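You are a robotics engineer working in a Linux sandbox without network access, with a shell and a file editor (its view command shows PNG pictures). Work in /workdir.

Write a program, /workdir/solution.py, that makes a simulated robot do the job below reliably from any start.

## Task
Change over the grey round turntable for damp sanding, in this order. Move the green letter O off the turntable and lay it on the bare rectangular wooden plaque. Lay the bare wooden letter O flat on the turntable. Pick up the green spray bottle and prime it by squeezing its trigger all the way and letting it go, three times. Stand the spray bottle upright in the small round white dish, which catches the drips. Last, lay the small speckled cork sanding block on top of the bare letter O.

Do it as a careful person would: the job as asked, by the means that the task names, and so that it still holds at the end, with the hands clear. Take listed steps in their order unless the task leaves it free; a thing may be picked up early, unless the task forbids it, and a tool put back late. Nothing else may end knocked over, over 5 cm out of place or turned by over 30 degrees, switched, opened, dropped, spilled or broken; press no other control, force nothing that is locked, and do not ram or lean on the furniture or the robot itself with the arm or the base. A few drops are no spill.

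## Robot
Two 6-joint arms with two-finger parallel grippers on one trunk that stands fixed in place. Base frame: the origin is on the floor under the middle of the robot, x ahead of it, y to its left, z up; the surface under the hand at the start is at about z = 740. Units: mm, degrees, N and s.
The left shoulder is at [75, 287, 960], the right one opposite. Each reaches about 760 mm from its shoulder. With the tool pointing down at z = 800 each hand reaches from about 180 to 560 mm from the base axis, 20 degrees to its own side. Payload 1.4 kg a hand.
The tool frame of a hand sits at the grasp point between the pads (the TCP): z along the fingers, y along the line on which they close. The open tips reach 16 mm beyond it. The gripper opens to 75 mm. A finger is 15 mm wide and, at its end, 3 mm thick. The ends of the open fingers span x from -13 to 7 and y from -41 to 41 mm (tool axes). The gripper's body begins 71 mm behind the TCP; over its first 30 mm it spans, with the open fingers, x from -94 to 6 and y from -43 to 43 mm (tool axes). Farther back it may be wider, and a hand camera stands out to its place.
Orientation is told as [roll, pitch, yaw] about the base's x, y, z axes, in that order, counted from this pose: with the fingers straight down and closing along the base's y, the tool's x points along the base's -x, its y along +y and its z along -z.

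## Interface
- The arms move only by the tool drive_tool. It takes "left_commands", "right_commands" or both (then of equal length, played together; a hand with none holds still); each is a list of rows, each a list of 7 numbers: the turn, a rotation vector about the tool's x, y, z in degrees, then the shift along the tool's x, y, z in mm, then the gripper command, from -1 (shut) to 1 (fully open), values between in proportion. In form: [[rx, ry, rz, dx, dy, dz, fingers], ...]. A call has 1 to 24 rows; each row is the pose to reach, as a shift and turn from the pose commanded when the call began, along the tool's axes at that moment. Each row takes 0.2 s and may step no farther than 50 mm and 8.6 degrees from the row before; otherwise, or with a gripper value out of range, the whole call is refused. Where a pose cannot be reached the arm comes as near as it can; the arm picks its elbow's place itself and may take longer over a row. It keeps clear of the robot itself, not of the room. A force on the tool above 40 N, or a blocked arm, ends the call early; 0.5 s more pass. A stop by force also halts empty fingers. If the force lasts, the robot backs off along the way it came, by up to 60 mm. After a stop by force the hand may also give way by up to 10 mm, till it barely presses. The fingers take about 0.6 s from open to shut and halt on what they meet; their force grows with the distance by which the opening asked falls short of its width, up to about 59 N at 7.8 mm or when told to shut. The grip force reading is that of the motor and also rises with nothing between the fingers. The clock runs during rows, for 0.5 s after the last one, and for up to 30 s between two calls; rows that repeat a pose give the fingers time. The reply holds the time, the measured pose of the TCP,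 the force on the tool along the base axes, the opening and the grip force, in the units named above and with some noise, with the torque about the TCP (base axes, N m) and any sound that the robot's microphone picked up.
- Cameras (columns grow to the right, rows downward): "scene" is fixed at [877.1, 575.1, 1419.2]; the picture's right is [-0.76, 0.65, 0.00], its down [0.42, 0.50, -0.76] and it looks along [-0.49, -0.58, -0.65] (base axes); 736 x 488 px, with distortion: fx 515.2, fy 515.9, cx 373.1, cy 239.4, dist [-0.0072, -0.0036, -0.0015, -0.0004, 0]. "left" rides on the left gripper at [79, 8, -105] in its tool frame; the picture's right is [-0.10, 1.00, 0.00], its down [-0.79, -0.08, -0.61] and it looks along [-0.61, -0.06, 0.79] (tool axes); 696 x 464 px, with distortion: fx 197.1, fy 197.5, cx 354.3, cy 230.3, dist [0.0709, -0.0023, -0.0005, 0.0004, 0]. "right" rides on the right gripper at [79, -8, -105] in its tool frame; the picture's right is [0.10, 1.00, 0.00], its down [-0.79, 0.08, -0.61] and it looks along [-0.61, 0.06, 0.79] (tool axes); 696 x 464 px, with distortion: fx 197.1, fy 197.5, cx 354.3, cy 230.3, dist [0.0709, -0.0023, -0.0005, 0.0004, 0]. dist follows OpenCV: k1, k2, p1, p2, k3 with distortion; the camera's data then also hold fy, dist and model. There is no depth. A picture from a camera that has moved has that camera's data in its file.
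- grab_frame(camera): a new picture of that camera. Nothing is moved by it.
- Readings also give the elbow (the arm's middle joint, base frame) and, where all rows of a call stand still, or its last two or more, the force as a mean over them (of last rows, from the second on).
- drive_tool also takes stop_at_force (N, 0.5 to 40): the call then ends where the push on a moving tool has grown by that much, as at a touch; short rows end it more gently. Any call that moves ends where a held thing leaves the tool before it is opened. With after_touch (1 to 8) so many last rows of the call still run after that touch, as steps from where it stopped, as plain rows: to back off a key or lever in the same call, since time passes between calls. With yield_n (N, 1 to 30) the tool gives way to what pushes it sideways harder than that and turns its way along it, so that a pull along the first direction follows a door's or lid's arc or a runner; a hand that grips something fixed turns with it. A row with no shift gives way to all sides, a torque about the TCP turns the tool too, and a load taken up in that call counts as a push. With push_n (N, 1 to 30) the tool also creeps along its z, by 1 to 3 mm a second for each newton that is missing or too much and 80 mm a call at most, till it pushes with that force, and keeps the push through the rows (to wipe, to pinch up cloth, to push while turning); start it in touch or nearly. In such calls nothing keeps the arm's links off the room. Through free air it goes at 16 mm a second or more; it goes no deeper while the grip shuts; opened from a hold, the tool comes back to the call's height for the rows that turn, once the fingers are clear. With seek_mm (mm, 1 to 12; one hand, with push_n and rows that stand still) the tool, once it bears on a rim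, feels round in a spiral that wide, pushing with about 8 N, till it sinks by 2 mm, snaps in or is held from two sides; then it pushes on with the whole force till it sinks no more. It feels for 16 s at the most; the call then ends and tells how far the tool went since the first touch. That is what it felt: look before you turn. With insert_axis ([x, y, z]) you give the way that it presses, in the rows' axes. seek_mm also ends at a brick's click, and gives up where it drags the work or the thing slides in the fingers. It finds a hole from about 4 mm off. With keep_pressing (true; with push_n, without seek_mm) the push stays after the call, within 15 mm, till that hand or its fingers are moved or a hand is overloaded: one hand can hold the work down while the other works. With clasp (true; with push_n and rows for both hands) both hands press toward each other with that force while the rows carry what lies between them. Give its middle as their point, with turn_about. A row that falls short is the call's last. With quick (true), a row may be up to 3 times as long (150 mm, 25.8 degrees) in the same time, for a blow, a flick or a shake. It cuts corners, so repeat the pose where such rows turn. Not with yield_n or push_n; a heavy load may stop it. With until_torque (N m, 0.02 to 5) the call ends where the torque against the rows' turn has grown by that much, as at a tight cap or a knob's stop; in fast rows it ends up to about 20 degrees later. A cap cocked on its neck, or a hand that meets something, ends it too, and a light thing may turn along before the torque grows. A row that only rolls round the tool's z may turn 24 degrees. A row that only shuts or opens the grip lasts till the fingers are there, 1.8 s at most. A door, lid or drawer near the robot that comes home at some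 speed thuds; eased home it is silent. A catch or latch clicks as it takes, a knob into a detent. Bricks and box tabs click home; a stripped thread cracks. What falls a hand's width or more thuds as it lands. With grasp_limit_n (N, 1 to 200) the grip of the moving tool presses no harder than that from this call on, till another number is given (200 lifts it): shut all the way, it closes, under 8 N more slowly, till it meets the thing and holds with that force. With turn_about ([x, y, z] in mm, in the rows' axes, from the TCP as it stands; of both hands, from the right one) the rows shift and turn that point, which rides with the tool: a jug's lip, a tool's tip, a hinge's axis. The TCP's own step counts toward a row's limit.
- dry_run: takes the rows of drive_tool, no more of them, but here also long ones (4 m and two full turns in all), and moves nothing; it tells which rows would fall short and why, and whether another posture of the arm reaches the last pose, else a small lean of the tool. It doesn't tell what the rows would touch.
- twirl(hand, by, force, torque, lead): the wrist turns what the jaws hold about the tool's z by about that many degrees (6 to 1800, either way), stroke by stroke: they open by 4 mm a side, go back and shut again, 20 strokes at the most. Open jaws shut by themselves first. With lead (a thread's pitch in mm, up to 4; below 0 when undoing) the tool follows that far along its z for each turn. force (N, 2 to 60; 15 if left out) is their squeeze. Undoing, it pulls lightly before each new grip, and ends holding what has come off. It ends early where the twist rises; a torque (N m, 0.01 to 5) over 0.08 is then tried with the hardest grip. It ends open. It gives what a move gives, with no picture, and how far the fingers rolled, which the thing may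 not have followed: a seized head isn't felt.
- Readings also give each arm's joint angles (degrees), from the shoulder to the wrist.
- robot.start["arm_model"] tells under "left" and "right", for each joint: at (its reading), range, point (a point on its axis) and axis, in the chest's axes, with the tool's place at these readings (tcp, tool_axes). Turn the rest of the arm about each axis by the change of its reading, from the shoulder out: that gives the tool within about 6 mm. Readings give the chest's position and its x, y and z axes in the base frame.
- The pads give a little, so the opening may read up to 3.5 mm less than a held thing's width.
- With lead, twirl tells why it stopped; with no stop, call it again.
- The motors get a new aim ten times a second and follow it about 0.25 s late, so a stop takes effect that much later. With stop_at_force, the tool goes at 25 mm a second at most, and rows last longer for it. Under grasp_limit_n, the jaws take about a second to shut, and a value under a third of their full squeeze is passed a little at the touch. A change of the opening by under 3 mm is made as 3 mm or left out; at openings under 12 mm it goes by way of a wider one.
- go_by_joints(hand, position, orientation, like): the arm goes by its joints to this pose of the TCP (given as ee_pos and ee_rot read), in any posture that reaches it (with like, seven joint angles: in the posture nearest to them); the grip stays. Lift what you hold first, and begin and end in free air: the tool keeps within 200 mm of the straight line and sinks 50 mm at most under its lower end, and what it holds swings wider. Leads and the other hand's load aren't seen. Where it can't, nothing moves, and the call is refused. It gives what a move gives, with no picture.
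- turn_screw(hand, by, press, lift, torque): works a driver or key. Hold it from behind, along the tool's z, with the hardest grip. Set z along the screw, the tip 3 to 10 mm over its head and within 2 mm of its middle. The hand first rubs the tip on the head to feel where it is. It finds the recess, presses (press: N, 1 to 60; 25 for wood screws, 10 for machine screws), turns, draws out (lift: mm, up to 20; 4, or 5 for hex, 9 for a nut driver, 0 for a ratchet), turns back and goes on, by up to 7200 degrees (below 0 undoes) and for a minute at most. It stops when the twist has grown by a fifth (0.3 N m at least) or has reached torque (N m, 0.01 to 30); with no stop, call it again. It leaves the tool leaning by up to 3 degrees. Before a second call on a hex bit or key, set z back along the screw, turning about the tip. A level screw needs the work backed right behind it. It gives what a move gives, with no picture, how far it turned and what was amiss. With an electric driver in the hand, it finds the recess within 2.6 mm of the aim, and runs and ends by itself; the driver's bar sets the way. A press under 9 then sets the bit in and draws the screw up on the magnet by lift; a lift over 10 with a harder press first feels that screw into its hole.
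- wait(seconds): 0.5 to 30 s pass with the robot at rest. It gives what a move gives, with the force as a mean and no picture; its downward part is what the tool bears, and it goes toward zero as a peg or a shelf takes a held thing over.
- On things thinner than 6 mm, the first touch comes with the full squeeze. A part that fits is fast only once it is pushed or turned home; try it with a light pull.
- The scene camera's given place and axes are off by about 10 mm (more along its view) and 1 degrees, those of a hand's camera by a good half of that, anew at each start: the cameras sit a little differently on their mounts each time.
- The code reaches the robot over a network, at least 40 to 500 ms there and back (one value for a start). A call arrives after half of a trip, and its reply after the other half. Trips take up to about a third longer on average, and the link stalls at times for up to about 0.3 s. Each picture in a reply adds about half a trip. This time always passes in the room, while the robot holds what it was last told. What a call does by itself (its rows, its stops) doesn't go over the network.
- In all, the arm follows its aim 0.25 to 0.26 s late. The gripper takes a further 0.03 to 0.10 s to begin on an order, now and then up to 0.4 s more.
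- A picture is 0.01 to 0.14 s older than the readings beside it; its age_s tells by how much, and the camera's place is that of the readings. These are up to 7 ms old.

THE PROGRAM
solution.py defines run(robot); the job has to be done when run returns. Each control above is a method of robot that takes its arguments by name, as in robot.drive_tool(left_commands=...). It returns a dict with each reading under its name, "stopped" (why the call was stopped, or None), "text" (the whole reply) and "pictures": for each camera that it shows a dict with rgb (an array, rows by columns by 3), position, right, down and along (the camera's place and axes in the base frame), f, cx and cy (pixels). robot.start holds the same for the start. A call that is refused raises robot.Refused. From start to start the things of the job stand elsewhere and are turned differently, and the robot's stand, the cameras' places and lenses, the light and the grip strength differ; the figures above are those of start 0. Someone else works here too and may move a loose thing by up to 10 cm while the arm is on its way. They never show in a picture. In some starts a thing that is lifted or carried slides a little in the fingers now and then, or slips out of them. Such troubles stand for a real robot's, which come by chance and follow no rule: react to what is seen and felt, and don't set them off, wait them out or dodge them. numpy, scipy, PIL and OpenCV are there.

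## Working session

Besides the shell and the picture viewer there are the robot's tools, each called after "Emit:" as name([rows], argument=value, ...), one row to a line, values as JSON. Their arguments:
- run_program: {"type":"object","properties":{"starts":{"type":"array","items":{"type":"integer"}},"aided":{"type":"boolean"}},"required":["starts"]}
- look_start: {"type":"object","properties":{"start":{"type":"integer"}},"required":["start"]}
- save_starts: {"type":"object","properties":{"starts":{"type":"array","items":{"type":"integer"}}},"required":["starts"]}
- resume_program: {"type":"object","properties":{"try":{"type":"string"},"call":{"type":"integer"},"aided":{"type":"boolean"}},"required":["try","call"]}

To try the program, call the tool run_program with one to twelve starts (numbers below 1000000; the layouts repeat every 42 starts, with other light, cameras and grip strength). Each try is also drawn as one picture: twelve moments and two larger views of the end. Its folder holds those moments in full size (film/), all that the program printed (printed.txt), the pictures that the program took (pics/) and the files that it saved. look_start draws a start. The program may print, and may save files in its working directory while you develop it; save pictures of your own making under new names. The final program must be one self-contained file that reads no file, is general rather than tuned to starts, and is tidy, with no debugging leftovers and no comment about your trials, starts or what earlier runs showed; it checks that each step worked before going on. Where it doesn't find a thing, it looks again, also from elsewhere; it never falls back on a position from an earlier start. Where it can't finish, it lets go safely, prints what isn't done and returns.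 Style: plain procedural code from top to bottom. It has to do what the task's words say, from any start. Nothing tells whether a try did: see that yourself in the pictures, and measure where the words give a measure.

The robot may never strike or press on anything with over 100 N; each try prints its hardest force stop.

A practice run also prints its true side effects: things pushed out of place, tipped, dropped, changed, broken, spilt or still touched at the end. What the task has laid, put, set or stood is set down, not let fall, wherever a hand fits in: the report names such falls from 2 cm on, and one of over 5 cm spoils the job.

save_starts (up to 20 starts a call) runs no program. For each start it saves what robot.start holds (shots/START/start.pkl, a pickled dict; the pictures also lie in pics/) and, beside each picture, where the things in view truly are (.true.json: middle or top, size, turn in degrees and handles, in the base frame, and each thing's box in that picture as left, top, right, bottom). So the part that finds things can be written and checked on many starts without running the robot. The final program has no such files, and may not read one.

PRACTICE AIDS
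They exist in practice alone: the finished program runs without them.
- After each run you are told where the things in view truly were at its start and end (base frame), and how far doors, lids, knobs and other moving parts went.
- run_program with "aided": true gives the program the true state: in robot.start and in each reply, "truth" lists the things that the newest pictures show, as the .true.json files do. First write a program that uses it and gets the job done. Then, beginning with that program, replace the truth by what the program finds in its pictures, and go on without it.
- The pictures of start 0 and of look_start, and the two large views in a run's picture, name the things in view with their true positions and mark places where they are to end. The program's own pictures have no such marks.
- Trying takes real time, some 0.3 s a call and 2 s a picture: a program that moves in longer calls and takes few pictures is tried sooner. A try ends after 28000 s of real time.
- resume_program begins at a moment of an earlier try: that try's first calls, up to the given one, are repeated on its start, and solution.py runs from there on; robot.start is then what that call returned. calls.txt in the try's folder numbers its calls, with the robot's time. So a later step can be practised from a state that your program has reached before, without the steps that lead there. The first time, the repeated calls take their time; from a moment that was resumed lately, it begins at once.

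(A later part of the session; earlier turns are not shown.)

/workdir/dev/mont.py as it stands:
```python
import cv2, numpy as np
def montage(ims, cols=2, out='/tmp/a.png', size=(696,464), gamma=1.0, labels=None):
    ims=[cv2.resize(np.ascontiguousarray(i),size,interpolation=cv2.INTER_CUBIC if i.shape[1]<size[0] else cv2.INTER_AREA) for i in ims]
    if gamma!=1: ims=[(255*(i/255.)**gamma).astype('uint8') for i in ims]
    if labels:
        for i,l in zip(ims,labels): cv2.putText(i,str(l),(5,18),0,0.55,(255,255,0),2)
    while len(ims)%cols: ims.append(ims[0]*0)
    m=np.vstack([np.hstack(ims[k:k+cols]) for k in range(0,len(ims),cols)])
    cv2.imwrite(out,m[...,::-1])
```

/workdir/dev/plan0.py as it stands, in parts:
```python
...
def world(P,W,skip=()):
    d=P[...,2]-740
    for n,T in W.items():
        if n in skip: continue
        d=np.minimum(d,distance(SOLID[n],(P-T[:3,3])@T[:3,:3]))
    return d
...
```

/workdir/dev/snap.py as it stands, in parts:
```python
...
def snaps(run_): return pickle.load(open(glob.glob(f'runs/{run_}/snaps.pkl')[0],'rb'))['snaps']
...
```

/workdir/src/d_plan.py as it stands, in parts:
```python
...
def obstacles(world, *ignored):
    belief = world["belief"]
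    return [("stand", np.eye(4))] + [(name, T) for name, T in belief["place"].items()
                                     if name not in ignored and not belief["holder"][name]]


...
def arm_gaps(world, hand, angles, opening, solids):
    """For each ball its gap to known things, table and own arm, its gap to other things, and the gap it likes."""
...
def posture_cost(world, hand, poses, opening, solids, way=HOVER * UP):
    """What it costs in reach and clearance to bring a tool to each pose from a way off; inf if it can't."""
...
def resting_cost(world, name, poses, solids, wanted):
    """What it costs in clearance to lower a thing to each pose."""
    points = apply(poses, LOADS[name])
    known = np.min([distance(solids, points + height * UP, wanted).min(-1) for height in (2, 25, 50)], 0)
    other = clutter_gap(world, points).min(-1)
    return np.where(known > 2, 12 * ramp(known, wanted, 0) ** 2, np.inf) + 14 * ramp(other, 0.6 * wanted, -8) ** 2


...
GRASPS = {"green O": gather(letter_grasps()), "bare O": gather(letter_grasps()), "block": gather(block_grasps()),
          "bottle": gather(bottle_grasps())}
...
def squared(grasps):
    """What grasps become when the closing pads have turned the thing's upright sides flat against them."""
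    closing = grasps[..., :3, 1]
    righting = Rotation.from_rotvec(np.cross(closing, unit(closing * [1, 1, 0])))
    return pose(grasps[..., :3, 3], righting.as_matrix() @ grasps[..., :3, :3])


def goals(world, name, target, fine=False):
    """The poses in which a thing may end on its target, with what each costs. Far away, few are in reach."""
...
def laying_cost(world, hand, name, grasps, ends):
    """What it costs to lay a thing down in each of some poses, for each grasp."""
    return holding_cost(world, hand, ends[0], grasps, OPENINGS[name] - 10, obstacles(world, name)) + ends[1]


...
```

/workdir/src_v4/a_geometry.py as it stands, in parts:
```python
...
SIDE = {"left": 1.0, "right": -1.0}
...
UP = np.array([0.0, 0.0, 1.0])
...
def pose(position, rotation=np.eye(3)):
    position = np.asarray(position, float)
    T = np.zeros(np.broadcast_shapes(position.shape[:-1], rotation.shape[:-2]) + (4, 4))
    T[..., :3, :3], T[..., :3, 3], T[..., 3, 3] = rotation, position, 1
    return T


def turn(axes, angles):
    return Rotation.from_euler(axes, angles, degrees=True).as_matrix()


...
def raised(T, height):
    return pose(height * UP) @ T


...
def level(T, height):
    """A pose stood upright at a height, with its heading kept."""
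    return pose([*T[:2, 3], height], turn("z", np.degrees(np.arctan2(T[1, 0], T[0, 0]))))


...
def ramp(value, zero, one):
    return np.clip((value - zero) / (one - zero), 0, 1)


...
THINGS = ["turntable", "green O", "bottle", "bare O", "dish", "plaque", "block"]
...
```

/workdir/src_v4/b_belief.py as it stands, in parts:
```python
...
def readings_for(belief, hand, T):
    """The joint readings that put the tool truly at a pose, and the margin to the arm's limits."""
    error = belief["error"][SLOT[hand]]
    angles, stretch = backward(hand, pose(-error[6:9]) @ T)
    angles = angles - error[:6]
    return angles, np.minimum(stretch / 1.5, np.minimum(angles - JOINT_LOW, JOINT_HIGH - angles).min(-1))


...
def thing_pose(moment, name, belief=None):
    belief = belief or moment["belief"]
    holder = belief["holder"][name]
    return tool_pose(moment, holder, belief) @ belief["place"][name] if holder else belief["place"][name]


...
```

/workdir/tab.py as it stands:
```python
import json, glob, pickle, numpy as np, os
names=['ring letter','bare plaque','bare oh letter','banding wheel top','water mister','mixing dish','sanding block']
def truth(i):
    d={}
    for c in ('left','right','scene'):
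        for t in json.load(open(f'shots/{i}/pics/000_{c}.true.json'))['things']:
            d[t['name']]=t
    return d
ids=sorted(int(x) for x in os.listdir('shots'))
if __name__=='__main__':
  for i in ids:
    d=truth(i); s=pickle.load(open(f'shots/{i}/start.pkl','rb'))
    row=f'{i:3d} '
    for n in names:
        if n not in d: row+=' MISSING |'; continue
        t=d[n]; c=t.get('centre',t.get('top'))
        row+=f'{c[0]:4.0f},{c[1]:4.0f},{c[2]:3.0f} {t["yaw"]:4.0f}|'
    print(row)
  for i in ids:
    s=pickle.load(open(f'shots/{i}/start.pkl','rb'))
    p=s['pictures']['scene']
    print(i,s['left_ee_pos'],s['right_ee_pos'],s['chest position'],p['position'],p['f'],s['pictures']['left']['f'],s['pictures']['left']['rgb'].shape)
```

View /tmp/a.png

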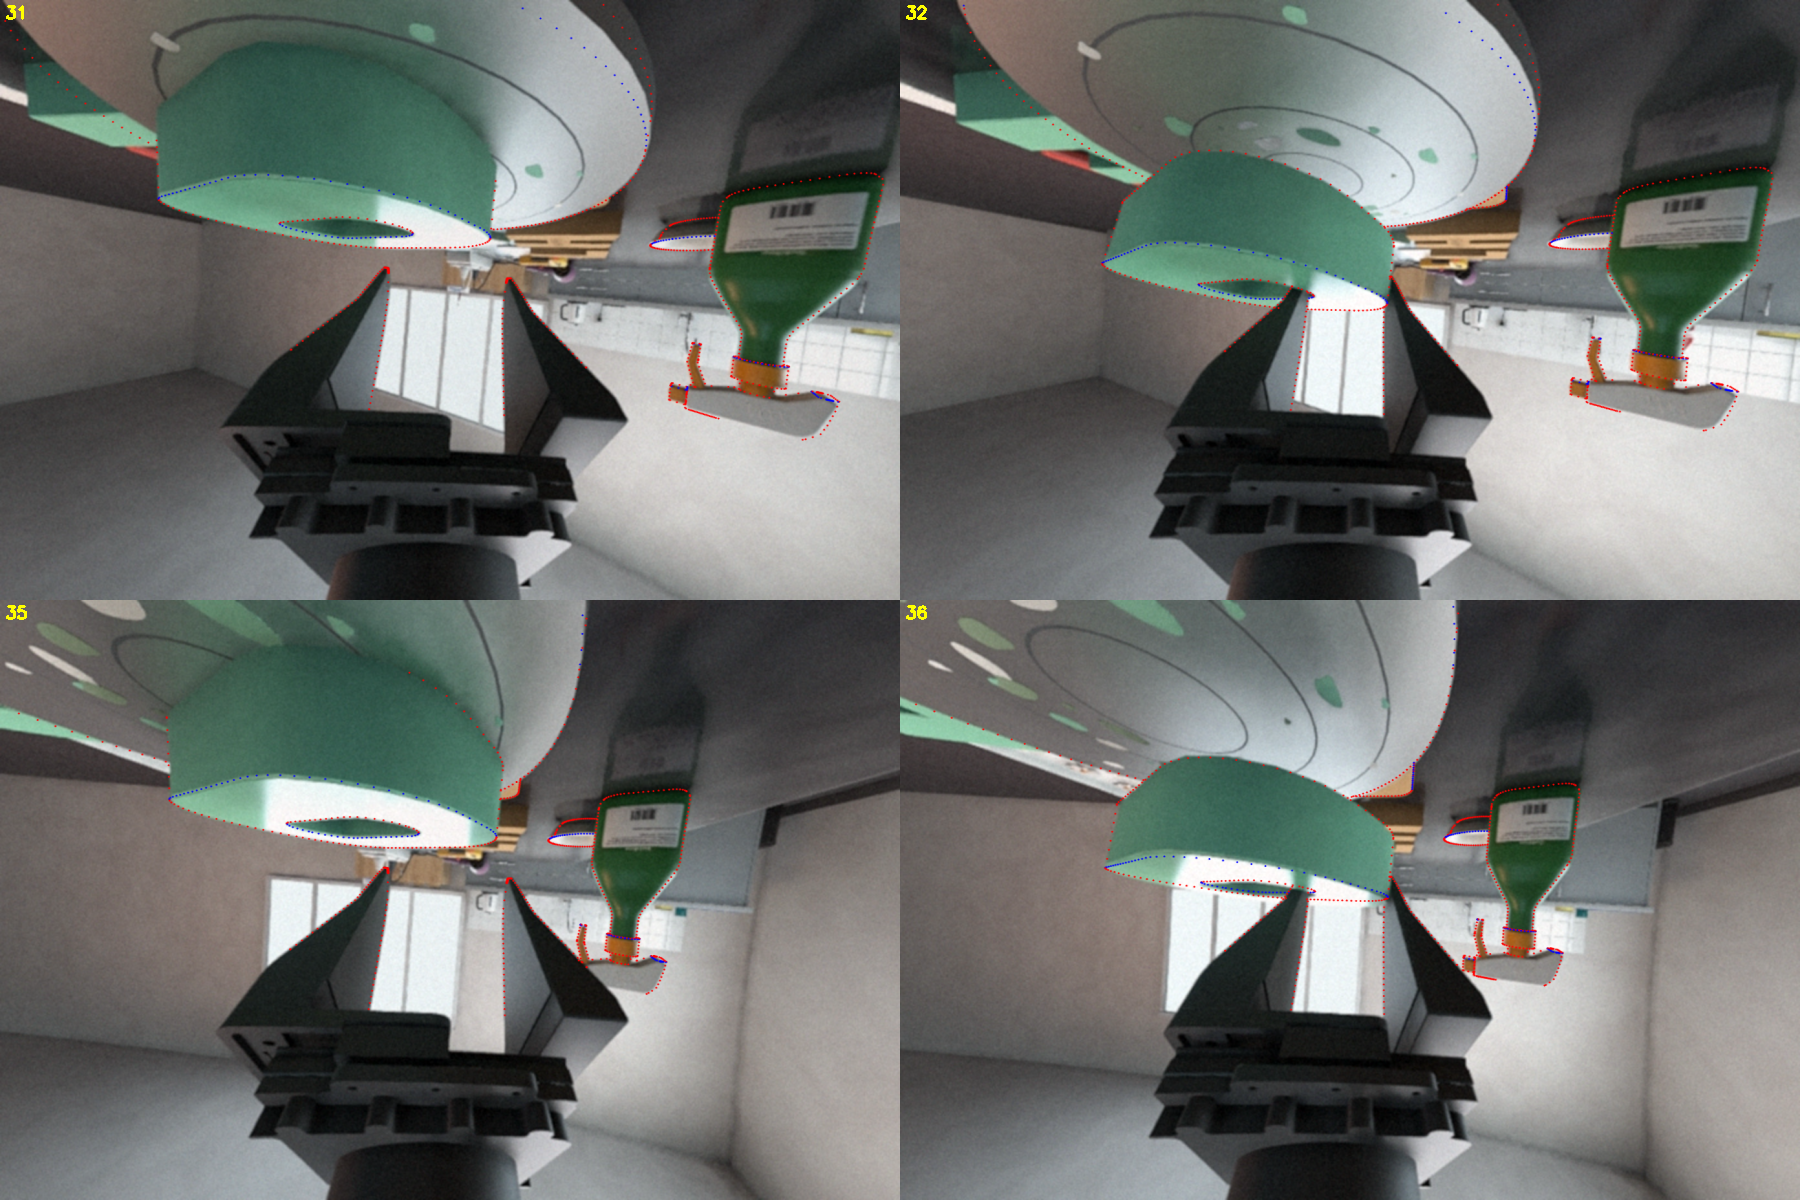

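```bash
cd /workdir; cat dev/load.py; cat dev/snap.py | head -20; sed -n 40,60p dev/t8.py; ls /tmp/w*.pkl | wc -l; ls runs | grep -e 'start37$' -e 'start79$' -e 'start121$' -e 'start457$'
```

```text
import sys,pickle,time,glob,os; sys.path.insert(0,'dev'); sys.path.insert(0,'.')
exec(compile(''.join(open(f).read() for f in sorted(glob.glob('/workdir/src/[a-f]_*.py'))),'all','exec'))
from tab import truth, ids
from mont import montage
np.set_printoptions(precision=1,suppress=True,linewidth=200)
NAMES={'green O':'ring letter','bare O':'bare oh letter','plaque':'bare plaque','block':'sanding block','dish':'mixing dish','turntable':'banding wheel top','bottle':'water mister'}
def true_poses(things):
    d={t['name']:t for t in things}; out={}
    for k,n in NAMES.items():
        if n not in d: continue
        t=d[n]; c=t.get('centre',t.get('top'))
        out[k]=pose([c[0],c[1],t['foot_top_z'][0] if 'foot_top_z' in t else 740],turn('z',t['yaw']))
    if 'bottle' in out: out['bottle']=out['bottle']@pose([8.7,0,0])
    return out
def rpose(r,hand): return pose(r[hand+'_ee_pos'],turn('xyz',r[hand+'_ee_rot'])@DOWN)
def mkworld(s):
    import types
    return first_world(types.SimpleNamespace(start=s))
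def perr(name,T,U):
    d=T[:3,3]-U[:3,3]; a=untwist(inv(U)@T)[5]; p={'bottle':360}.get(name,180)
    return norm(d), 0 if name in('dish','turntable') else (a+p/2)%p-p/2
def draw(w,b,v,rgb,names,zoom=2):
    im=cv2.resize(rgb,None,fx=zoom,fy=zoom,interpolation=cv2.INTER_CUBIC)
    e=expected_edges(b,v,names)
    if e:
      for p,c in zip(e['pixel'],e['crease']): cv2.circle(im,tuple(int(x) for x in np.round(((p+.5)*zoom-.5)*16)),14,(0,0,255) if c else (255,0,0),-1,cv2.LINE_AA,4)
    return im
import sys; sys.path.insert(0,'dev')
from load import *
def snaps(run_): return pickle.load(open(glob.glob(f'runs/{run_}/snaps.pkl')[0],'rb'))['snaps']
def unpack(s):
    pic={**s['pic'],'rgb':cv2.imdecode(s['pic']['rgb'],1)}; import copy
    w=copy.deepcopy(s['world']); v=prepare(w,s['camera'],pic)
    return w,v,pic['rgb']
if __name__=='__main__':
    S=snaps(sys.argv[1]); ims=[]; ks=[int(k) for k in sys.argv[2:]]
    for k in ks:
        w,v,rgb=unpack(S[k]); ims.append(draw(w,S[k]['after'],v,rgb,THINGS+['finger','thumb']))
    montage(ims,2 if len(ims)<5 else 3,size=(900,600) if len(ims)<5 else (660,440),labels=ks)
if __name__=='__main__':
    from multiprocessing import Pool
    for l in Pool(2).imap(job,[int(a) for a in sys.argv[1:] if a.isdigit()] or [i for i in ids if i<42]): print(l,flush=True)
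86
018_start37
029_start79
030_start121
033_start457
```

```bash
cd /workdir; grep -h "< plan" runs/03[467]*/log.txt runs/040*/log.txt | awk '{for(i=1;i<=NF;i++) if($i=="cost") c=$(i+1); if (c>15) print}' | wc -l; for r in runs/03[46]* runs/040*; do echo $r $(grep "< plan" $r/log.txt | sed -e "s/.*plan \['\(...\).*cost \([^ ]*\) .* t\([0-9]*\) spot.*/\1:\2\/t\3/" | tr '\n' ' '); done | cut -c1-200
```

```text
28
runs/034_start1008 gre:31.7/t56 gre:30.7/t56 gre:31.7/t56 bar:0.0/t36 bar:0.0/t36 bot:0.6/t45 blo:0.2/t36
runs/034_start1009 gre:9.0/t56 gre:9.0/t56 bar:1.8/t52 bar:1.8/t52 bot:0.5/t45 blo:2.3/t52
runs/034_start1010 gre:7.6/t36 gre:7.6/t36 gre:1.6/t47 bar:0.0/t36 bar:0.0/t36 bot:4.6/t75 blo:6.0/t1 blo:0.0/t36
runs/034_start1011 gre:10.1/t36 gre:10.1/t36 gre:4.0/t60 bar:0.0/t27 bar:0.0/t27 bot:1.7/t60 bot:6.5/t55 blo:6.0/t36 blo:0.0/t36
runs/034_start1012
runs/034_start1013 gre:10.1/t36 gre:10.1/t36 gre:4.0/t52 bar:0.0/t27 bar:0.0/t27 bar:0.0/t27 bar:0.0/t27 bot:2.9/t65 blo:0.0/t36
runs/034_start1014 gre:4.7/t60 gre:4.7/t60 bar:6.4/t52 bar:6.4/t52 bot:1.6/t45 blo:6.8/t52
runs/034_start1015 gre:6.8/t56 gre:6.8/t56 bar:0.0/t27 bar:0.0/t27 bot:3.2/t70 blo:0.0/t36
runs/034_start1016 gre:3.1/t56 gre:3.1/t56 bar:0.5/t47 bar:0.5/t47 bot:3.6/t45 blo:1.7/t47
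runs/034_start1017 gre:11.1/t36 gre:11.1/t36 gre:5.3/t47 bar:0.0/t27 bar:0.0/t27 bot:1.1/t50 blo:0.0/t36
runs/034_start1018 gre:18.0/t60 gre:18.0/t60 bar:1.5/t15 bar:1.5/t15 bot:3.9/t50 bot:4.8/t75 bot:8.2/t45 blo:0.5/t42
runs/034_start1019 gre:3.0/t55 gre:3.0/t55 bar:0.0/t27 bar:0.0/t27 bot:3.3/t65 blo:0.0/t36
runs/036_start1020 gre:0.0/t36 gre:0.0/t36 bar:0.0/t27 bar:0.0/t27 bar:0.0/t27 bar:0.0/t27 bot:3.4/t25 bot:0.0/t30 blo:0.0/t36
runs/036_start1021 gre:11.2/t43 gre:11.2/t43 bar:0.0/t27 bar:0.0/t27 bot:3.8/t25 blo:0.4/t36
runs/036_start1022 gre:19.5/t60 gre:11.5/t47 gre:19.5/t60 gre:25.4/t42 gre:11.5/t47 bot:5.4/t50 gre:25.4/t42 gre:18.6/t62 bar:0.1/t42 bot:8.6/t75 blo:0.3/t42
runs/036_start1023 gre:30.3/t15 gre:7.6/t60 bot:4.6/t75 gre:7.0/t60 bar:0.6/t27 bot:5.3/t75 bot:0.2/t44 blo:0.0/t27
runs/036_start1024 gre:7.1/t57 gre:7.1/t57 bar:3.1/t52 bar:3.1/t52 bot:0.8/t40 blo:5.3/t52
runs/036_start1025 gre:10.5/t56 gre:10.5/t56 bar:0.0/t27 bar:0.0/t27 bot:0.7/t45 blo:0.1/t36
runs/036_start1026 gre:12.0/t60 gre:12.0/t60 bar:3.3/t15 bar:3.3/t15 bot:4.2/t55 blo:0.5/t41 blo:0.5/t47
runs/036_start1027 gre:18.9/t36 gre:18.9/t36 gre:15.4/t60 gre:19.7/t36 gre:8.1/t60 bot:3.4/t45 gre:8.1/t60 bar:0.0/t27 bot:8.3/t50 bot:2.0/t60 blo:0.0/t36
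runs/036_start1028 gre:11.5/t56 gre:11.5/t56 bar:0.0/t27 bar:0.0/t27 bot:1.2/t45 blo:6.0/t0 blo:0.0/t36 blo:0.0/t36
runs/036_start1029 gre:2.0/t36 gre:2.0/t36 bar:0.0/t15 bar:0.0/t15 bot:0.5/t45 blo:2.0/t15
runs/036_start1030 gre:13.7/t60 gre:13.7/t60 bar:0.0/t27 bar:0.0/t27 bot:1.5/t45 blo:0.0/t36
runs/036_start1031 gre:13.4/t60 gre:13.4/t60 gre:3.5/t56 bar:0.0/t36 bar:0.0/t36 bot:6.5/t45 bot:0.6/t45 blo:7.7/t42
runs/040_start1045 gre:69.3/t56 gre:49.3/t56 bot:12.2/t55 gre:49.6/t56 gre:49.7/t56 136 286.5 < plan ['green O'] cost inf None False spot False 2.8s 146 306.2 < plan ['green O'] cost inf None False sp
runs/040_start1046 gre:11.1/t60 gre:11.1/t60 bar:0.0/t27 bar:0.0/t27 bot:5.8/t75 bot:6.0/t45 blo:0.0/t36
runs/040_start1047 gre:5.7/t36 gre:5.7/t36 bar:0.0/t27 bar:0.0/t27 bar:0.2/t42 bar:0.2/t42 bot:0.7/t45 bot:0.0/t27 bot:0.0/t27 blo:6.3/t15
runs/040_start1048 gre:0.9/t36 gre:0.9/t36 bar:0.0/t15 bar:0.0/t15 bot:1.3/t45 bot:0.0/t26 blo:0.0/t15
runs/040_start1049 gre:0.0/t36 gre:0.0/t36 bar:0.0/t0 bar:0.0/t0 bar:0.0/t0 bar:0.0/t0 bot:2.4/t30 blo:0.5/t15
runs/040_start2016 gre:27.4/t61 gre:27.3/t61 gre:27.4/t61 bar:0.0/t27 bar:0.0/t27 bot:0.7/t45 blo:0.3/t36
runs/040_start2017 gre:8.9/t56 gre:8.9/t56 gre:8.3/t56 gre:8.3/t56 bar:1.8/t47 bar:1.8/t47 bot:0.5/t45 blo:1.6/t47
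runs/040_start2018 gre:7.8/t36 gre:7.8/t36 gre:1.7/t52 gre:4.2/t42 gre:4.2/t42 bar:0.0/t36 bar:0.0/t36 bar:0.0/t36 bar:0.0/t36 bot:5.1/t75 blo:7.1/t52
runs/040_start2019 gre:10.2/t27 gre:10.2/t27 gre:4.1/t52 bar:0.0/t27 bar:0.0/t27 bot:1.7/t60 blo:6.0/t36 blo:0.0/t36
runs/040_start2020 gre:24.5/t60 gre:14.5/t36 bot:7.6/t45 gre:15.0/t36 gre:7.1/t52 bar:0.0/t36 bot:2.9/t75 blo:0.1/t42
runs/040_start2021 gre:10.1/t36 gre:10.1/t36 gre:4.1/t52 bar:0.0/t27 bar:0.0/t27 bot:2.7/t65 bot:6.7/t60 bot:6.7/t61 blo:0.0/t35
runs/040_start2022 gre:4.9/t60 gre:4.9/t60 bar:6.3/t52 bar:6.3/t52 bot:1.5/t45 bot:2.6/t20 blo:5.3/t52grep: runs/034_start1012/log.txt: No such file or directory
```

```bash
cd /workdir; for r in 018_start37 029_start79 030_start121 033_start457; do echo == $r; grep "< plan.*green" runs/$r/log.txt | cut -c1-140; cat runs/$r/printed.txt | head -5; done
cat > dev/t30.py <<'E'
import sys; sys.path.insert(0,'dev')
from snap import *
def world_at(run_,k):
    D=pickle.load(open(f'runs/{run_}/snaps.pkl','rb')); s=D['snaps'][k]
    w=dict(s['world']); w.update(D['maps']); w['belief']=s['after']; w['dice']=np.random.default_rng(0)
    w.setdefault('aim off',{n:np.zeros(3) for n in THINGS}); w.setdefault('passed',set())
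    return w
def d(T):
    z=T[:3,2]; return '%s h%.0f t%.0f'%(T[:3,3],np.degrees(np.arctan2(z[1],z[0])),np.degrees(np.arccos(np.clip(-z[2],-1,1))))
if __name__=='__main__':
    w=world_at(sys.argv[1],int(sys.argv[2])); name='green O'
    for n in THINGS: T=thing_pose(w,n); print(n,T[:3,3],'%.0f'%np.degrees(np.arctan2(T[1,0],T[0,0])))
    ends=goals(w,name,'plaque'); print(len(ends[0]))
    grasps,gc=GRASPS[name]; holds=squared(grasps); now=thing_pose(w,name); solids=obstacles(w,name)
    for hand in SIDE:
        L=laying_cost(w,hand,name,holds,ends); tk=posture_cost(w,hand,now@grasps,64,solids)
        tot=L.min(1)+gc
        print(hand,'layable',np.isfinite(tot).sum(),'takeable',np.isfinite(tk).sum())
        for g in np.argsort(tot)[:400:8][:14]:
            if not np.isfinite(tot[g]): break
            e=L[g].argmin(); T=ends[0][e]@holds[g]
            a,m=readings_for(w['belief'],hand,T); a2,m2=readings_for(w['belief'],hand,raised(T,60)); k,o,wa=arm_gaps(w,hand,a,54,solids)
            print(' ',g,'gc %.1f lay %.1f endcost %.1f take %.1f'%(gc[g],L[g,e],ends[1][e],tk[g]),d(T),'O',(inv(thing_pose(w,'plaque'))@ends[0][e])[:2,3],'m %.0f %.0f gap %.0f/%d'%(m,m2,k[wa>=25].min(),k[wa>=25].argmin()))
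E
python dev/t30.py 040_start1045 29
```

```text
== 018_start37
 21  70.3 < plan ['green O'] cost inf None False spot False 1.6s
 21  70.3 < plan ['green O'] cost 32.2 right [ 605.4 -180.1  826.7] h14 t56 spot False 1.7s
 72 140.4 < plan ['green O'] cost 31.8 right [ 605.5 -180.5  826.6] h14 t56 spot False 2.2s
The turntable is changed over.
== 029_start79
 45 107.6 < plan ['green O'] cost inf None False spot False 2.3s
 45 107.6 < plan ['green O'] cost 43.1 right [ 609.8 -176.6  826.5] h15 t56 spot False 2.4s
104 177.8 < plan ['green O'] cost 42.5 right [ 610.3 -177.1  826.4] h15 t56 spot False 2.2s
The turntable is changed over.
== 030_start121
 28  63.3 < plan ['green O'] cost 76.7 right [ 621.  -178.5  826.1] h-3 t56 spot False 2.6s
 28  63.3 < plan ['green O'] cost 48.5 right [ 609.5 -179.8  826.1] h15 t56 spot False 2.9s
 79 123.4 < plan ['green O'] cost 48.6 right [ 609.8 -180.   826. ] h15 t56 spot False 2.3s
Trouble: the bare O is not where it was
The turntable is changed over.
== 033_start457
 83 221.7 < plan ['green O'] cost inf None False spot False 2.8s
 83 221.7 < plan ['green O'] cost 55.0 right [ 609.1 -175.8  826.1] h15 t56 spot False 3.1s
143 311.1 < plan ['green O'] cost 55.5 right [ 609.5 -176.1  826. ] h15 t56 spot False 2.7s
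Trouble: the green O met something before it was down
The turntable is changed over.
turntable [ 637.3 -199.4  742.4] 17
green O [ 633.8 -230.5  797.2] 51
bottle [635.8 149.4 740.1] 152
bare O [ 277.9 -154.1  739.7] 136
dish [738.4 223.7 739.5] -1
plaque [727.1 -80.1 739.3] 137
block [442.9 -91.8 739.7] 159
1318
left layable 0 takeable 0
right layable 6 takeable 180
  525 gc 27.5 lay 22.1 endcost 13.0 take 0.0 [673.7  -3.2 786.8] h32 t56 O [ 36. -18.] m 9 7 gap 19/0
```

```bash
cd /workdir; for r in 018_start37 029_start79 030_start121 033_start457 034_start1008 040_start2016; do echo == $r; n=$(grep -n "< pick.*green" runs/$r/log.txt | head -1 | cut -d: -f1); sed -n "$((n-5)),+9p" runs/$r/log.txt | grep -e drive -e look | sed -e 's/  */ /g' | cut -c1-130; done
cat > /tmp/t31.py <<'E'
import sys; sys.path.insert(0,'dev')
from t30 import *
w=world_at('040_start1045',29); name='green O'
def goals2(world,amax,cmax):
    base=world["belief"]["place"]['plaque']
    x,y,h=np.meshgrid(np.arange(-amax,amax+1,6),np.arange(-cmax,cmax+1,6),np.arange(0,360,5),indexing='ij')
    poses=base@pose(np.stack([x,y,0*x+18],-1).reshape(-1,3),turn('z',h.ravel()))
    cost=((x**2+y**2)/100+7*ramp(np.abs(h%180-90),0,45)).ravel()
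    cost=cost+np.concatenate([resting_cost(world,name,p,obstacles(world,name,'plaque'),10) for p in np.array_split(poses,20)])
    k=np.isfinite(cost); return poses[k],cost[k]
ends=goals2(w,60,36); print(len(ends[0]),ends[1].min())
grasps,gc=GRASPS[name]; holds=squared(grasps); k=np.flatnonzero((gc<12)&(holds[:,0,3]>0)); print(len(k))
for hand in SIDE:
    L=laying_cost(w,hand,name,holds[k],ends); tot=L+gc[k,None]
    for g in np.argsort(tot.min(1))[:8]:
        e=L[g].argmin()
        if not np.isfinite(L[g,e]): break
        T=ends[0][e]@holds[k[g]]; a,m=readings_for(w['belief'],hand,T); a2,m2=readings_for(w['belief'],hand,raised(T,60)); kk,o,wa=arm_gaps(w,hand,a,54,obstacles(w,name))
        R=inv(thing_pose(w,'plaque'))@ends[0][e]
        print(hand,k[g],'gc %.1f lay %.1f endcost %.1f'%(gc[k[g]],L[g,e],ends[1][e]),d(T),'O',R[:2,3],'%.0f'%np.degrees(np.arctan2(R[1,0],R[0,0])),'m %.0f %.0f gap %.0f/%d'%(m,m2,kk[wa>=25].min(),kk[wa>=25].argmin()),holds[k[g]][:3,3])
E
time python /tmp/t31.py
```

```text
== 018_start37
 84 221.1 drive r 2 [ 612.7 -179.5 813.3] w 46.4 f 56.5 [-2.1 0. 1.5] 
 85 224.2 drive r 10 [ 606.3 -178.5 856.2] w 42.8 f 55.8 [-0.6 -1.4 -8. ] 
 86 224.2 look#28 right gre | tur gre | JUMP ['gre'] (-1,1,1) gre(1,-2,0 t10/10) WHEEL 3.7 4.4s
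 88 247.8 drive r 17 [678.4 -1.8 841.2] w 42.6 f 56.6 [ 9.9 4.4 -2.3] 
 89 247.8 look#29 right gre pla | gre pla | (-0,1,-0) gre(2,0,0 t9/9) 6.4s
== 029_start79
118 219.9 drive r 2 [ 611.7 -179. 813.8] w 46.2 f 56.3 [0.9 0.6 2.2] 
119 222.6 drive r 10 [ 605.5 -179.7 856.6] w 42.3 f 55.9 [-1.3 -0.5 -6.6] 
121 223.6 look#36 right gre | tur gre | JUMP ['gre'] (3,5,-0) gre(2,-2,0 t11/11) WHEEL 4.2 3.3s
123 233.2 drive r 19 [664.7 -12.6 823.1] w 42.3 f 55.9 [-10.6 -4.4 -1. ] 
126 235.4 look#37 right gre pla | tur gre pla | (4,4,0) gre(1,-0,0 t6/6) dis(-2,3,-1) 3.8s
== 030_start121
 94 163.4 drive r 2 [ 613.4 -181.2 815.7] w 45.8 f 56.3 [ 0.5 -0.6 1.3] 
 95 165.8 drive r 9 [ 606.8 -178.4 857.8] w 42.2 f 55.2 [-3.8 -0.3 -6.1] 
 97 166.8 look#28 right gre | tur gre | JUMP ['gre'] (4,2,-0) gre(3,0,-0 t10/10) dis(-1,3,0) WHEEL 11.2 2.6s
 99 175.4 drive r 20 [663.1 -10.6 827.7] w 42.2 f 55.2 [-8.2 -4.1 -0.5] 
103 178.6 look#29 right gre pla | gre pla | (4,3,-0) gre(1,1,-0 t6/7) bar(0,-4,1) tur(2,-2,2) 3.5s
== 033_start457
157 351.8 drive r 2 [ 612.3 -179.5 814.5] w 45.1 f 55.6 [-0.1 0.1 2.7] 
158 354.7 drive r 10 [ 607.1 -178.4 859. ] w 44.8 f 54.1 [-0.7 -0.7 -4.7] 
160 356.1 look#56 right gre | tur gre bot | (2,6,-1) gre(2,-3,0 t2/2) bar(-1,-3,1) tur(2,0,3) WHEEL -2.9 0.8s
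162 362.9 drive r 14 [680.4 -5.9 828.5] w 44.8 f 54.8 [-7.7 -4.3 0. ] 
164 364.4 look#57 right gre pla | tur gre pla | (2,5,-1) gre(1,0,0 t3/3) bar(-1,-3,1) dis(-0,3,-1) tur(2,-0,2) 2.2s
== 034_start1008
 95 213.3 drive r 2 [ 627.4 -118.1 830.2] w 45.5 f 59.3 [-0.9 -0.9 2.6] 
 96 216.0 drive r 10 [ 626. -116.4 874.4] w 42.9 f 58.2 [ 0.3 -0.1 -5.3] 
 98 217.1 look#47 right gre | tur gre pla | 0.3s
100 222.8 drive r 15 [652.7 28.2 844.1] w 42.9 f 58.1 [-5.9 -3.7 -1.3] 
102 223.9 look#48 right gre pla | gre dis pla | 1.0s
== 040_start2016
 73 166.3 drive r 2 [ 568.9 -175. 824.4] w 36.3 f 58.2 [ 2.2 -0.9 2.5] 
 74 169.0 drive r 10 [ 567.5 -176. 868.1] w 36.3 f 58.3 [ 0.3 -0.4 -3.5] 
 76 170.3 look#35 right gre | tur gre bar blo | 0.5s
 78 178.0 drive r 24 [672.3 29.9 855.3] w 36.3 f 58.1 [-11.6 -6.9 -1.2] 
 79 178.9 drive r 1 [673.4 41. 840.9] w 36.3 f 58.4 [-11.4 -7.4 -0.9] 
2112 7.68
368
left 260 gc 3.7 lay 42.6 endcost 40.1 [660.7 -46.8 786. ] h-37 t60 O [ 60. -18.] 95 m 11 10 gap 19/0 [ 37.  -14.8  28.7]
left 547 gc 3.7 lay 43.4 endcost 40.6 [691.4   9.  786.2] h-22 t60 O [ 60. -12.] -70 m 11 10 gap 19/0 [37.  14.8 28.7]
left 268 gc 11.2 lay 42.6 endcost 40.1 [659.5 -48.3 785.7] h-37 t60 O [ 60. -18.] 95 m 11 10 gap 18/0 [ 38.9 -14.8  28.4]
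left 555 gc 11.2 lay 43.2 endcost 40.6 [692.1  10.7 785.9] h-23 t60 O [ 60. -12.] -70 m 11 10 gap 19/1 [38.9 14.8 28.4]
left 274 gc 3.2 lay 52.6 endcost 40.1 [668.9 -53.1 785.3] h-37 t64 O [ 60. -18.] 95 m 11 11 gap 7/0 [37.  -4.4 28. ]
left 546 gc 3.0 lay 53.0 endcost 43.2 [691.5   2.  786.2] h-17 t60 O [60. -6.] -65 m 8 7 gap 19/0 [37.   6.8 28.7]
left 559 gc 3.2 lay 52.9 endcost 40.6 [701.    5.  785.5] h-22 t64 O [ 60. -12.] -70 m 10 11 gap 8/0 [37.   4.4 28. ]
left 261 gc 3.0 lay 54.9 endcost 40.1 [667.  -51.7 786. ] h-37 t60 O [ 60. -18.] 95 m 6 5 gap 19/0 [37.  -6.8 28.7]
right 547 gc 3.7 lay 47.2 endcost 44.9 [679.5  -2.5 786.2] h33 t60 O [ 48. -30.] -15 m 13 12 gap 18/0 [37.  14.8 28.7]
right 546 gc 3.0 lay 55.2 endcost 48.2 [681.8   5.9 786.2] h33 t60 O [ 54. -30.] -15 m 9 8 gap 19/0 [37.   6.8 28.7]
right 555 gc 11.2 lay 47.0 endcost 44.9 [678.5  -0.9 785.8] h32 t60 O [ 48. -30.] -15 m 13 12 gap 18/1 [38.9 14.8 28.4]
right 559 gc 3.2 lay 58.0 endcost 44.9 [688.3   3.1 785.5] h33 t64 O [ 48. -30.] -15 m 12 12 gap 7/0 [37.   4.4 28. ]
right 522 gc 3.5 lay 58.0 endcost 54.6 [667.5   3.3 786.8] h28 t56 O [ 60. -24.] -20 m 12 9 gap 21/0 [37.  16.2 29.4]
right 542 gc 1.5 lay 61.5 endcost 54.6 [680.4  10.  780.2] h28 t60 O [ 60. -24.] -20 m 9 9 gap 13/0 [37.   1.8 22.7]
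right 550 gc 6.5 lay 57.7 endcost 48.2 [681.1   5.6 783.1] h38 t60 O [ 54. -30.] -10 m 8 7 gap 14/0 [37.7  4.4 25.6]
right 554 gc 10.4 lay 53.8 endcost 48.2 [678.4   5.  785.8] h37 t60 O [ 54. -30.] -10 m 10 9 gap 12/0 [38.9  6.8 28.4]
real	0m1.897s
user	0m1.831s
sys	0m0.261s
```

```bash
cd /workdir; cat > dev/t32.py <<'E'
import sys; sys.path.insert(0,'dev')
from snap import *
for r in sys.argv[1:]:
    S=snaps(r); print(r)
    for k,s in enumerate(S):
        b=s['after']
        if 'bottle' not in b['place'] or 'dish' not in b['place']: continue
        w={**s['world'],'belief':b}; B,D=thing_pose(w,'bottle'),thing_pose(w,'dish'); L=level(B,0)[:3,:3]
        if norm(B[:2,3]-D[:2,3])<45 and s['wanted'] and 'bottle' in s['wanted']:
            print('  %d call %d %-5s %-5s'%(k,s['call'],s['camera'],b['holder']['bottle'] or ''),'foot',(B[:3,3]-D[:3,3]-10*UP)@L,'lean',np.degrees(B[:3,2]@L)[:2],'dish',D[:3,3])
E
python dev/t32.py 040_start1047 040_start1048 040_start2021
```

```text
040_start1047
  45 call 183 scene left  foot [ 0.1  3.8 59.4] lean [ 0.4 -0.9] dish [342.2 523.9 739.7]
  47 call 191 scene left  foot [-2.2 -0.9 33.5] lean [ 0.8 -0.4] dish [342.2 524.  739.7]
  48 call 193 right left  foot [-3.5 -0.3 32.6] lean [ 0.9 -0.5] dish [342.  523.8 739.6]
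  49 call 196 scene left  foot [ 1.1 -2.2  9.7] lean [ 0.4 -0.4] dish [342.2 523.9 739.6]
  50 call 198 right left  foot [ 0.7 -2.3  9.3] lean [ 0.3 -0.3] dish [342.2 523.9 739.6]
  51 call 203 right left  foot [-1.1 -2.6  2.7] lean [1.  0.1] dish [342.2 523.9 739.6]
  52 call 208 left        foot [-2.3 -0.7 -0.1] lean [0.7 5.5] dish [342.  524.3 739.6]
  53 call 210 scene       foot [-0.5  0.6  0.6] lean [1.  5.2] dish [342.7 524.5 739.6]
  54 call 212 scene       foot [-0.7  1.3  0.7] lean [1.2 5. ] dish [342.6 524.7 739.6]
  55 call 220 left        foot [-3.1 -2.7  0.1] lean [1.1 5.8] dish [342.4 523.7 739.6]
  56 call 223 left        foot [-4.3 -2.9 -0.4] lean [1.3 5.8] dish [342.3 523.6 739.6]
  57 call 228 scene left  foot [ 6.1  2.2 44.8] lean [-0.1  4.7] dish [341.9 524.  739.6]
  58 call 232 scene left  foot [ 0.1  0.9 60.8] lean [ 0.6 -0.5] dish [341.7 524.2 739.6]
  60 call 240 scene left  foot [ 1.2  1.8 31.7] lean [ 0.4 -0.7] dish [341.7 524.3 739.6]
  61 call 242 right left  foot [ 1.1  2.7 30.8] lean [ 0.3 -0.8] dish [341.6 524.1 739.6]
  62 call 245 scene left  foot [-0.2  2.4  9.6] lean [ 0.7 -0.9] dish [341.6 524.2 739.6]
  63 call 247 right left  foot [0.6 2.9 8.8] lean [ 0.4 -1.1] dish [341.6 523.9 739.6]
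  64 call 251 right left  foot [-0.4 -0.   0.1] lean [ 1.  -0.1] dish [341.6 523.6 739.6]
  65 call 256 left        foot [-3.6 -0.3 -0.5] lean [1.8 6.1] dish [341.1 523.7 739.6]
  66 call 258 scene       foot [-1.7  0.1  0.8] lean [1.8 6.1] dish [341.5 524.  739.5]
  67 call 260 scene       foot [-1.4  0.7  1. ] lean [1.8 6. ] dish [341.6 524.2 739.5]
  68 call 268 left        foot [-5.7 -2.6 -0. ] lean [1.8 7.1] dish [341.3 523.7 739.5]
  69 call 271 left        foot [-6.7 -2.9 -0.6] lean [2. 7.] dish [341.2 523.5 739.6]
  70 call 276 scene left  foot [ 2.9 18.6 45.8] lean [0.2 6.3] dish [316.2 501.7 739.7]
  71 call 280 scene left  foot [ 3.3  4.6 59.6] lean [ 0.2 -1.2] dish [316.2 501.7 739.8]
  73 call 288 scene left  foot [ 1.3  3.7 31.4] lean [ 0.2 -1. ] dish [316.2 501.8 739.9]
  74 call 290 right left  foot [ 1.4  4.8 30.5] lean [ 0.1 -1.1] dish [316.3 501.6 739.7]
  75 call 294 scene left  foot [ 0.4  5.3 11.7] lean [ 0.3 -1.5] dish [316.2 501.6 739.7]
  76 call 296 right left  foot [ 0.3  5.5 10.9] lean [ 0.1 -1.5] dish [316.  501.2 739.5]
  77 call 301 right left  foot [-1.1  2.   1. ] lean [ 0.9 -0.4] dish [315.7 500.7 739.4]
  78 call 307 left        foot [-2.2  0.3 -0.6] lean [0.9 0. ] dish [315.5 500.5 739.5]
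  79 call 309 scene       foot [-0.7  6.   1. ] lean [ 1.1 -1.5] dish [315.9 500.8 739.4]
  91 call 357 scene       foot [-0.3  4.   2.8] lean [ 1.1 -1.2] dish [316.1 501.3 739.3]
040_start1048
  42 call 150 scene left  foot [-6.   4.1 56. ] lean [-0.4 -0.4] dish [185.3 649.7 739.3]
  44 call 158 scene left  foot [-3.7 -0.7 33.4] lean [0.2 0.6] dish [185.4 649.6 739.3]
  45 call 160 right left  foot [-3.  -1.4 31.2] lean [0.8 0.5] dish [184.8 649.8 739.3]
  46 call 163 scene left  foot [ 2.5  0.5 11.6] lean [-0.7  0.4] dish [185.1 650.1 739.2]
  47 call 165 right left  foot [ 1.7  0.4 11.4] lean [-0.2  0.4] dish [184.8 649.9 739.2]
  48 call 170 right left  foot [-0.6 -1.9  0.8] lean [0.1 1.1] dish [184.8 649.9 739.2]
  49 call 175 left        foot [-2.4 -1.1 -0.3] lean [0.2 7.4] dish [184.3 649.9 739.2]
  50 call 177 scene       foot [ 0.3 -1.5  0.7] lean [-0.1  7.4] dish [185.5 650.5 739.1]
  51 call 179 scene       foot [ 1.5 -1.7  0.9] lean [-0.3  7.5] dish [186.  650.7 739.1]
  52 call 187 left        foot [ 0.6 -2.4  1. ] lean [-0.4  7.5] dish [185.1 650.3 739. ]
  53 call 190 left        foot [ 0.1 -2.6  0.8] lean [-0.4  7.5] dish [184.9 650.1 739.1]
  54 call 195 scene left  foot [ 5.2  4.  44.9] lean [-1.1  6.1] dish [185.  650.2 739.1]
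  55 call 199 scene left  foot [ 1.6  2.6 59.6] lean [0.1 1. ] dish [185.1 650.2 739.1]
  57 call 207 scene left  foot [ 0.2  2.7 32.4] lean [-0.1  0.7] dish [185.3 650.2 739.1]
  58 call 209 right left  foot [-0.9  3.5 32.8] lean [-0.1  0.6] dish [185.2 650.1 739.1]
  59 call 212 scene left  foot [2.4 1.8 9.8] lean [-0.3  0.9] dish [185.5 650.5 739.1]
  60 call 214 right left  foot [-0.1  2.8 10.6] lean [-0.   0.7] dish [185.4 650.3 739.1]
  61 call 218 right left  foot [-0.2  1.3  1.4] lean [0.4 1. ] dish [185.6 650.1 739.1]
  62 call 223 left        foot [-1.5  0.5 -0.6] lean [0.8 0.7] dish [185.4 649.8 739.1]
  63 call 225 scene       foot [1.5 0.5 0.8] lean [0.4 0.7] dish [186.3 650.1 739. ]
  75 call 271 scene       foot [ 3.5 -0.3  1.1] lean [0.3 0.9] dish [187.3 650.8 739. ]
040_start2021
  57 call 242 scene left  foot [ 0.7 -0.1 59.2] lean [-0.6  1. ] dish [700.6 248.  738.8]
  59 call 253 scene left  foot [ 0.3 -1.1 32.6] lean [-0.1  0.9] dish [700.7 247.9 738.9]
  60 call 255 right left  foot [ 3.7 -4.6 28.9] lean [-0.2  0.7] dish [700.8 247.9 738.9]
  61 call 262 scene left  foot [-7.6 -1.1 17.4] lean [1.4 0.9] dish [700.8 247.7 738.9]
  62 call 264 right left  foot [-6.4 -1.3 17.1] lean [1.2 0.9] dish [700.8 247.7 738.9]
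  63 call 270 right left  foot [-5.5 -0.2  0.7] lean [0.3 0.8] dish [700.8 247.7 738.9]
  64 call 275 left        foot [-3.9  2.  -0.1] lean [0.7 7.1] dish [701.1 248.  738.9]
  65 call 277 scene       foot [-0.7 -1.6  0.1] lean [0.4 8. ] dish [704.1 247.4 738.9]
  66 call 279 scene       foot [ 1.1 -3.   0.1] lean [0.2 8.1] dish [705.4 246.6 738.9]
  67 call 287 left        foot [ 0.5 -2.   0.8] lean [0.2 8.1] dish [705.3 246.8 738.8]
  68 call 290 left        foot [ 0.4 -2.   1. ] lean [0.2 8.1] dish [705.1 246.9 738.8]
  69 call 303 scene left  foot [-0.5 -0.1 50.8] lean [-0.3  7.8] dish [705.5 247.3 738.9]
  70 call 314 scene left  foot [-0.3  4.4 59.8] lean [-0.2  0.6] dish [705.5 247.4 738.9]
  72 call 325 scene left  foot [-1.   2.5 32.9] lean [-0.2  1.1] dish [705.4 247.4 738.9]
  73 call 327 right left  foot [ 2.8  0.3 29.9] lean [-0.4  0.9] dish [705.6 247.1 738.9]
  74 call 334 scene left  foot [-1.5  2.4 13.2] lean [0.1 0.8] dish [705.8 246.7 738.9]
  75 call 336 right left  foot [-3.6  3.  13.6] lean [0.4 0.7] dish [705.7 246.6 738.9]
  76 call 342 right left  foot [ 0.2  4.3 -0.3] lean [-0.6  0.9] dish [705.9 246.2 738.9]
  77 call 347 left        foot [-0.8  4.6 -0.1] lean [-0.7 -3.5] dish [705.7 246.3 738.9]
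  78 call 349 scene       foot [1.6 0.1 0.5] lean [-1.1 -2.8] dish [706.7 245.  738.8]
  90 call 395 scene       foot [1.7 0.3 1.8] lean [-1.2 -2.8] dish [707.1 244.8 738.8]
```

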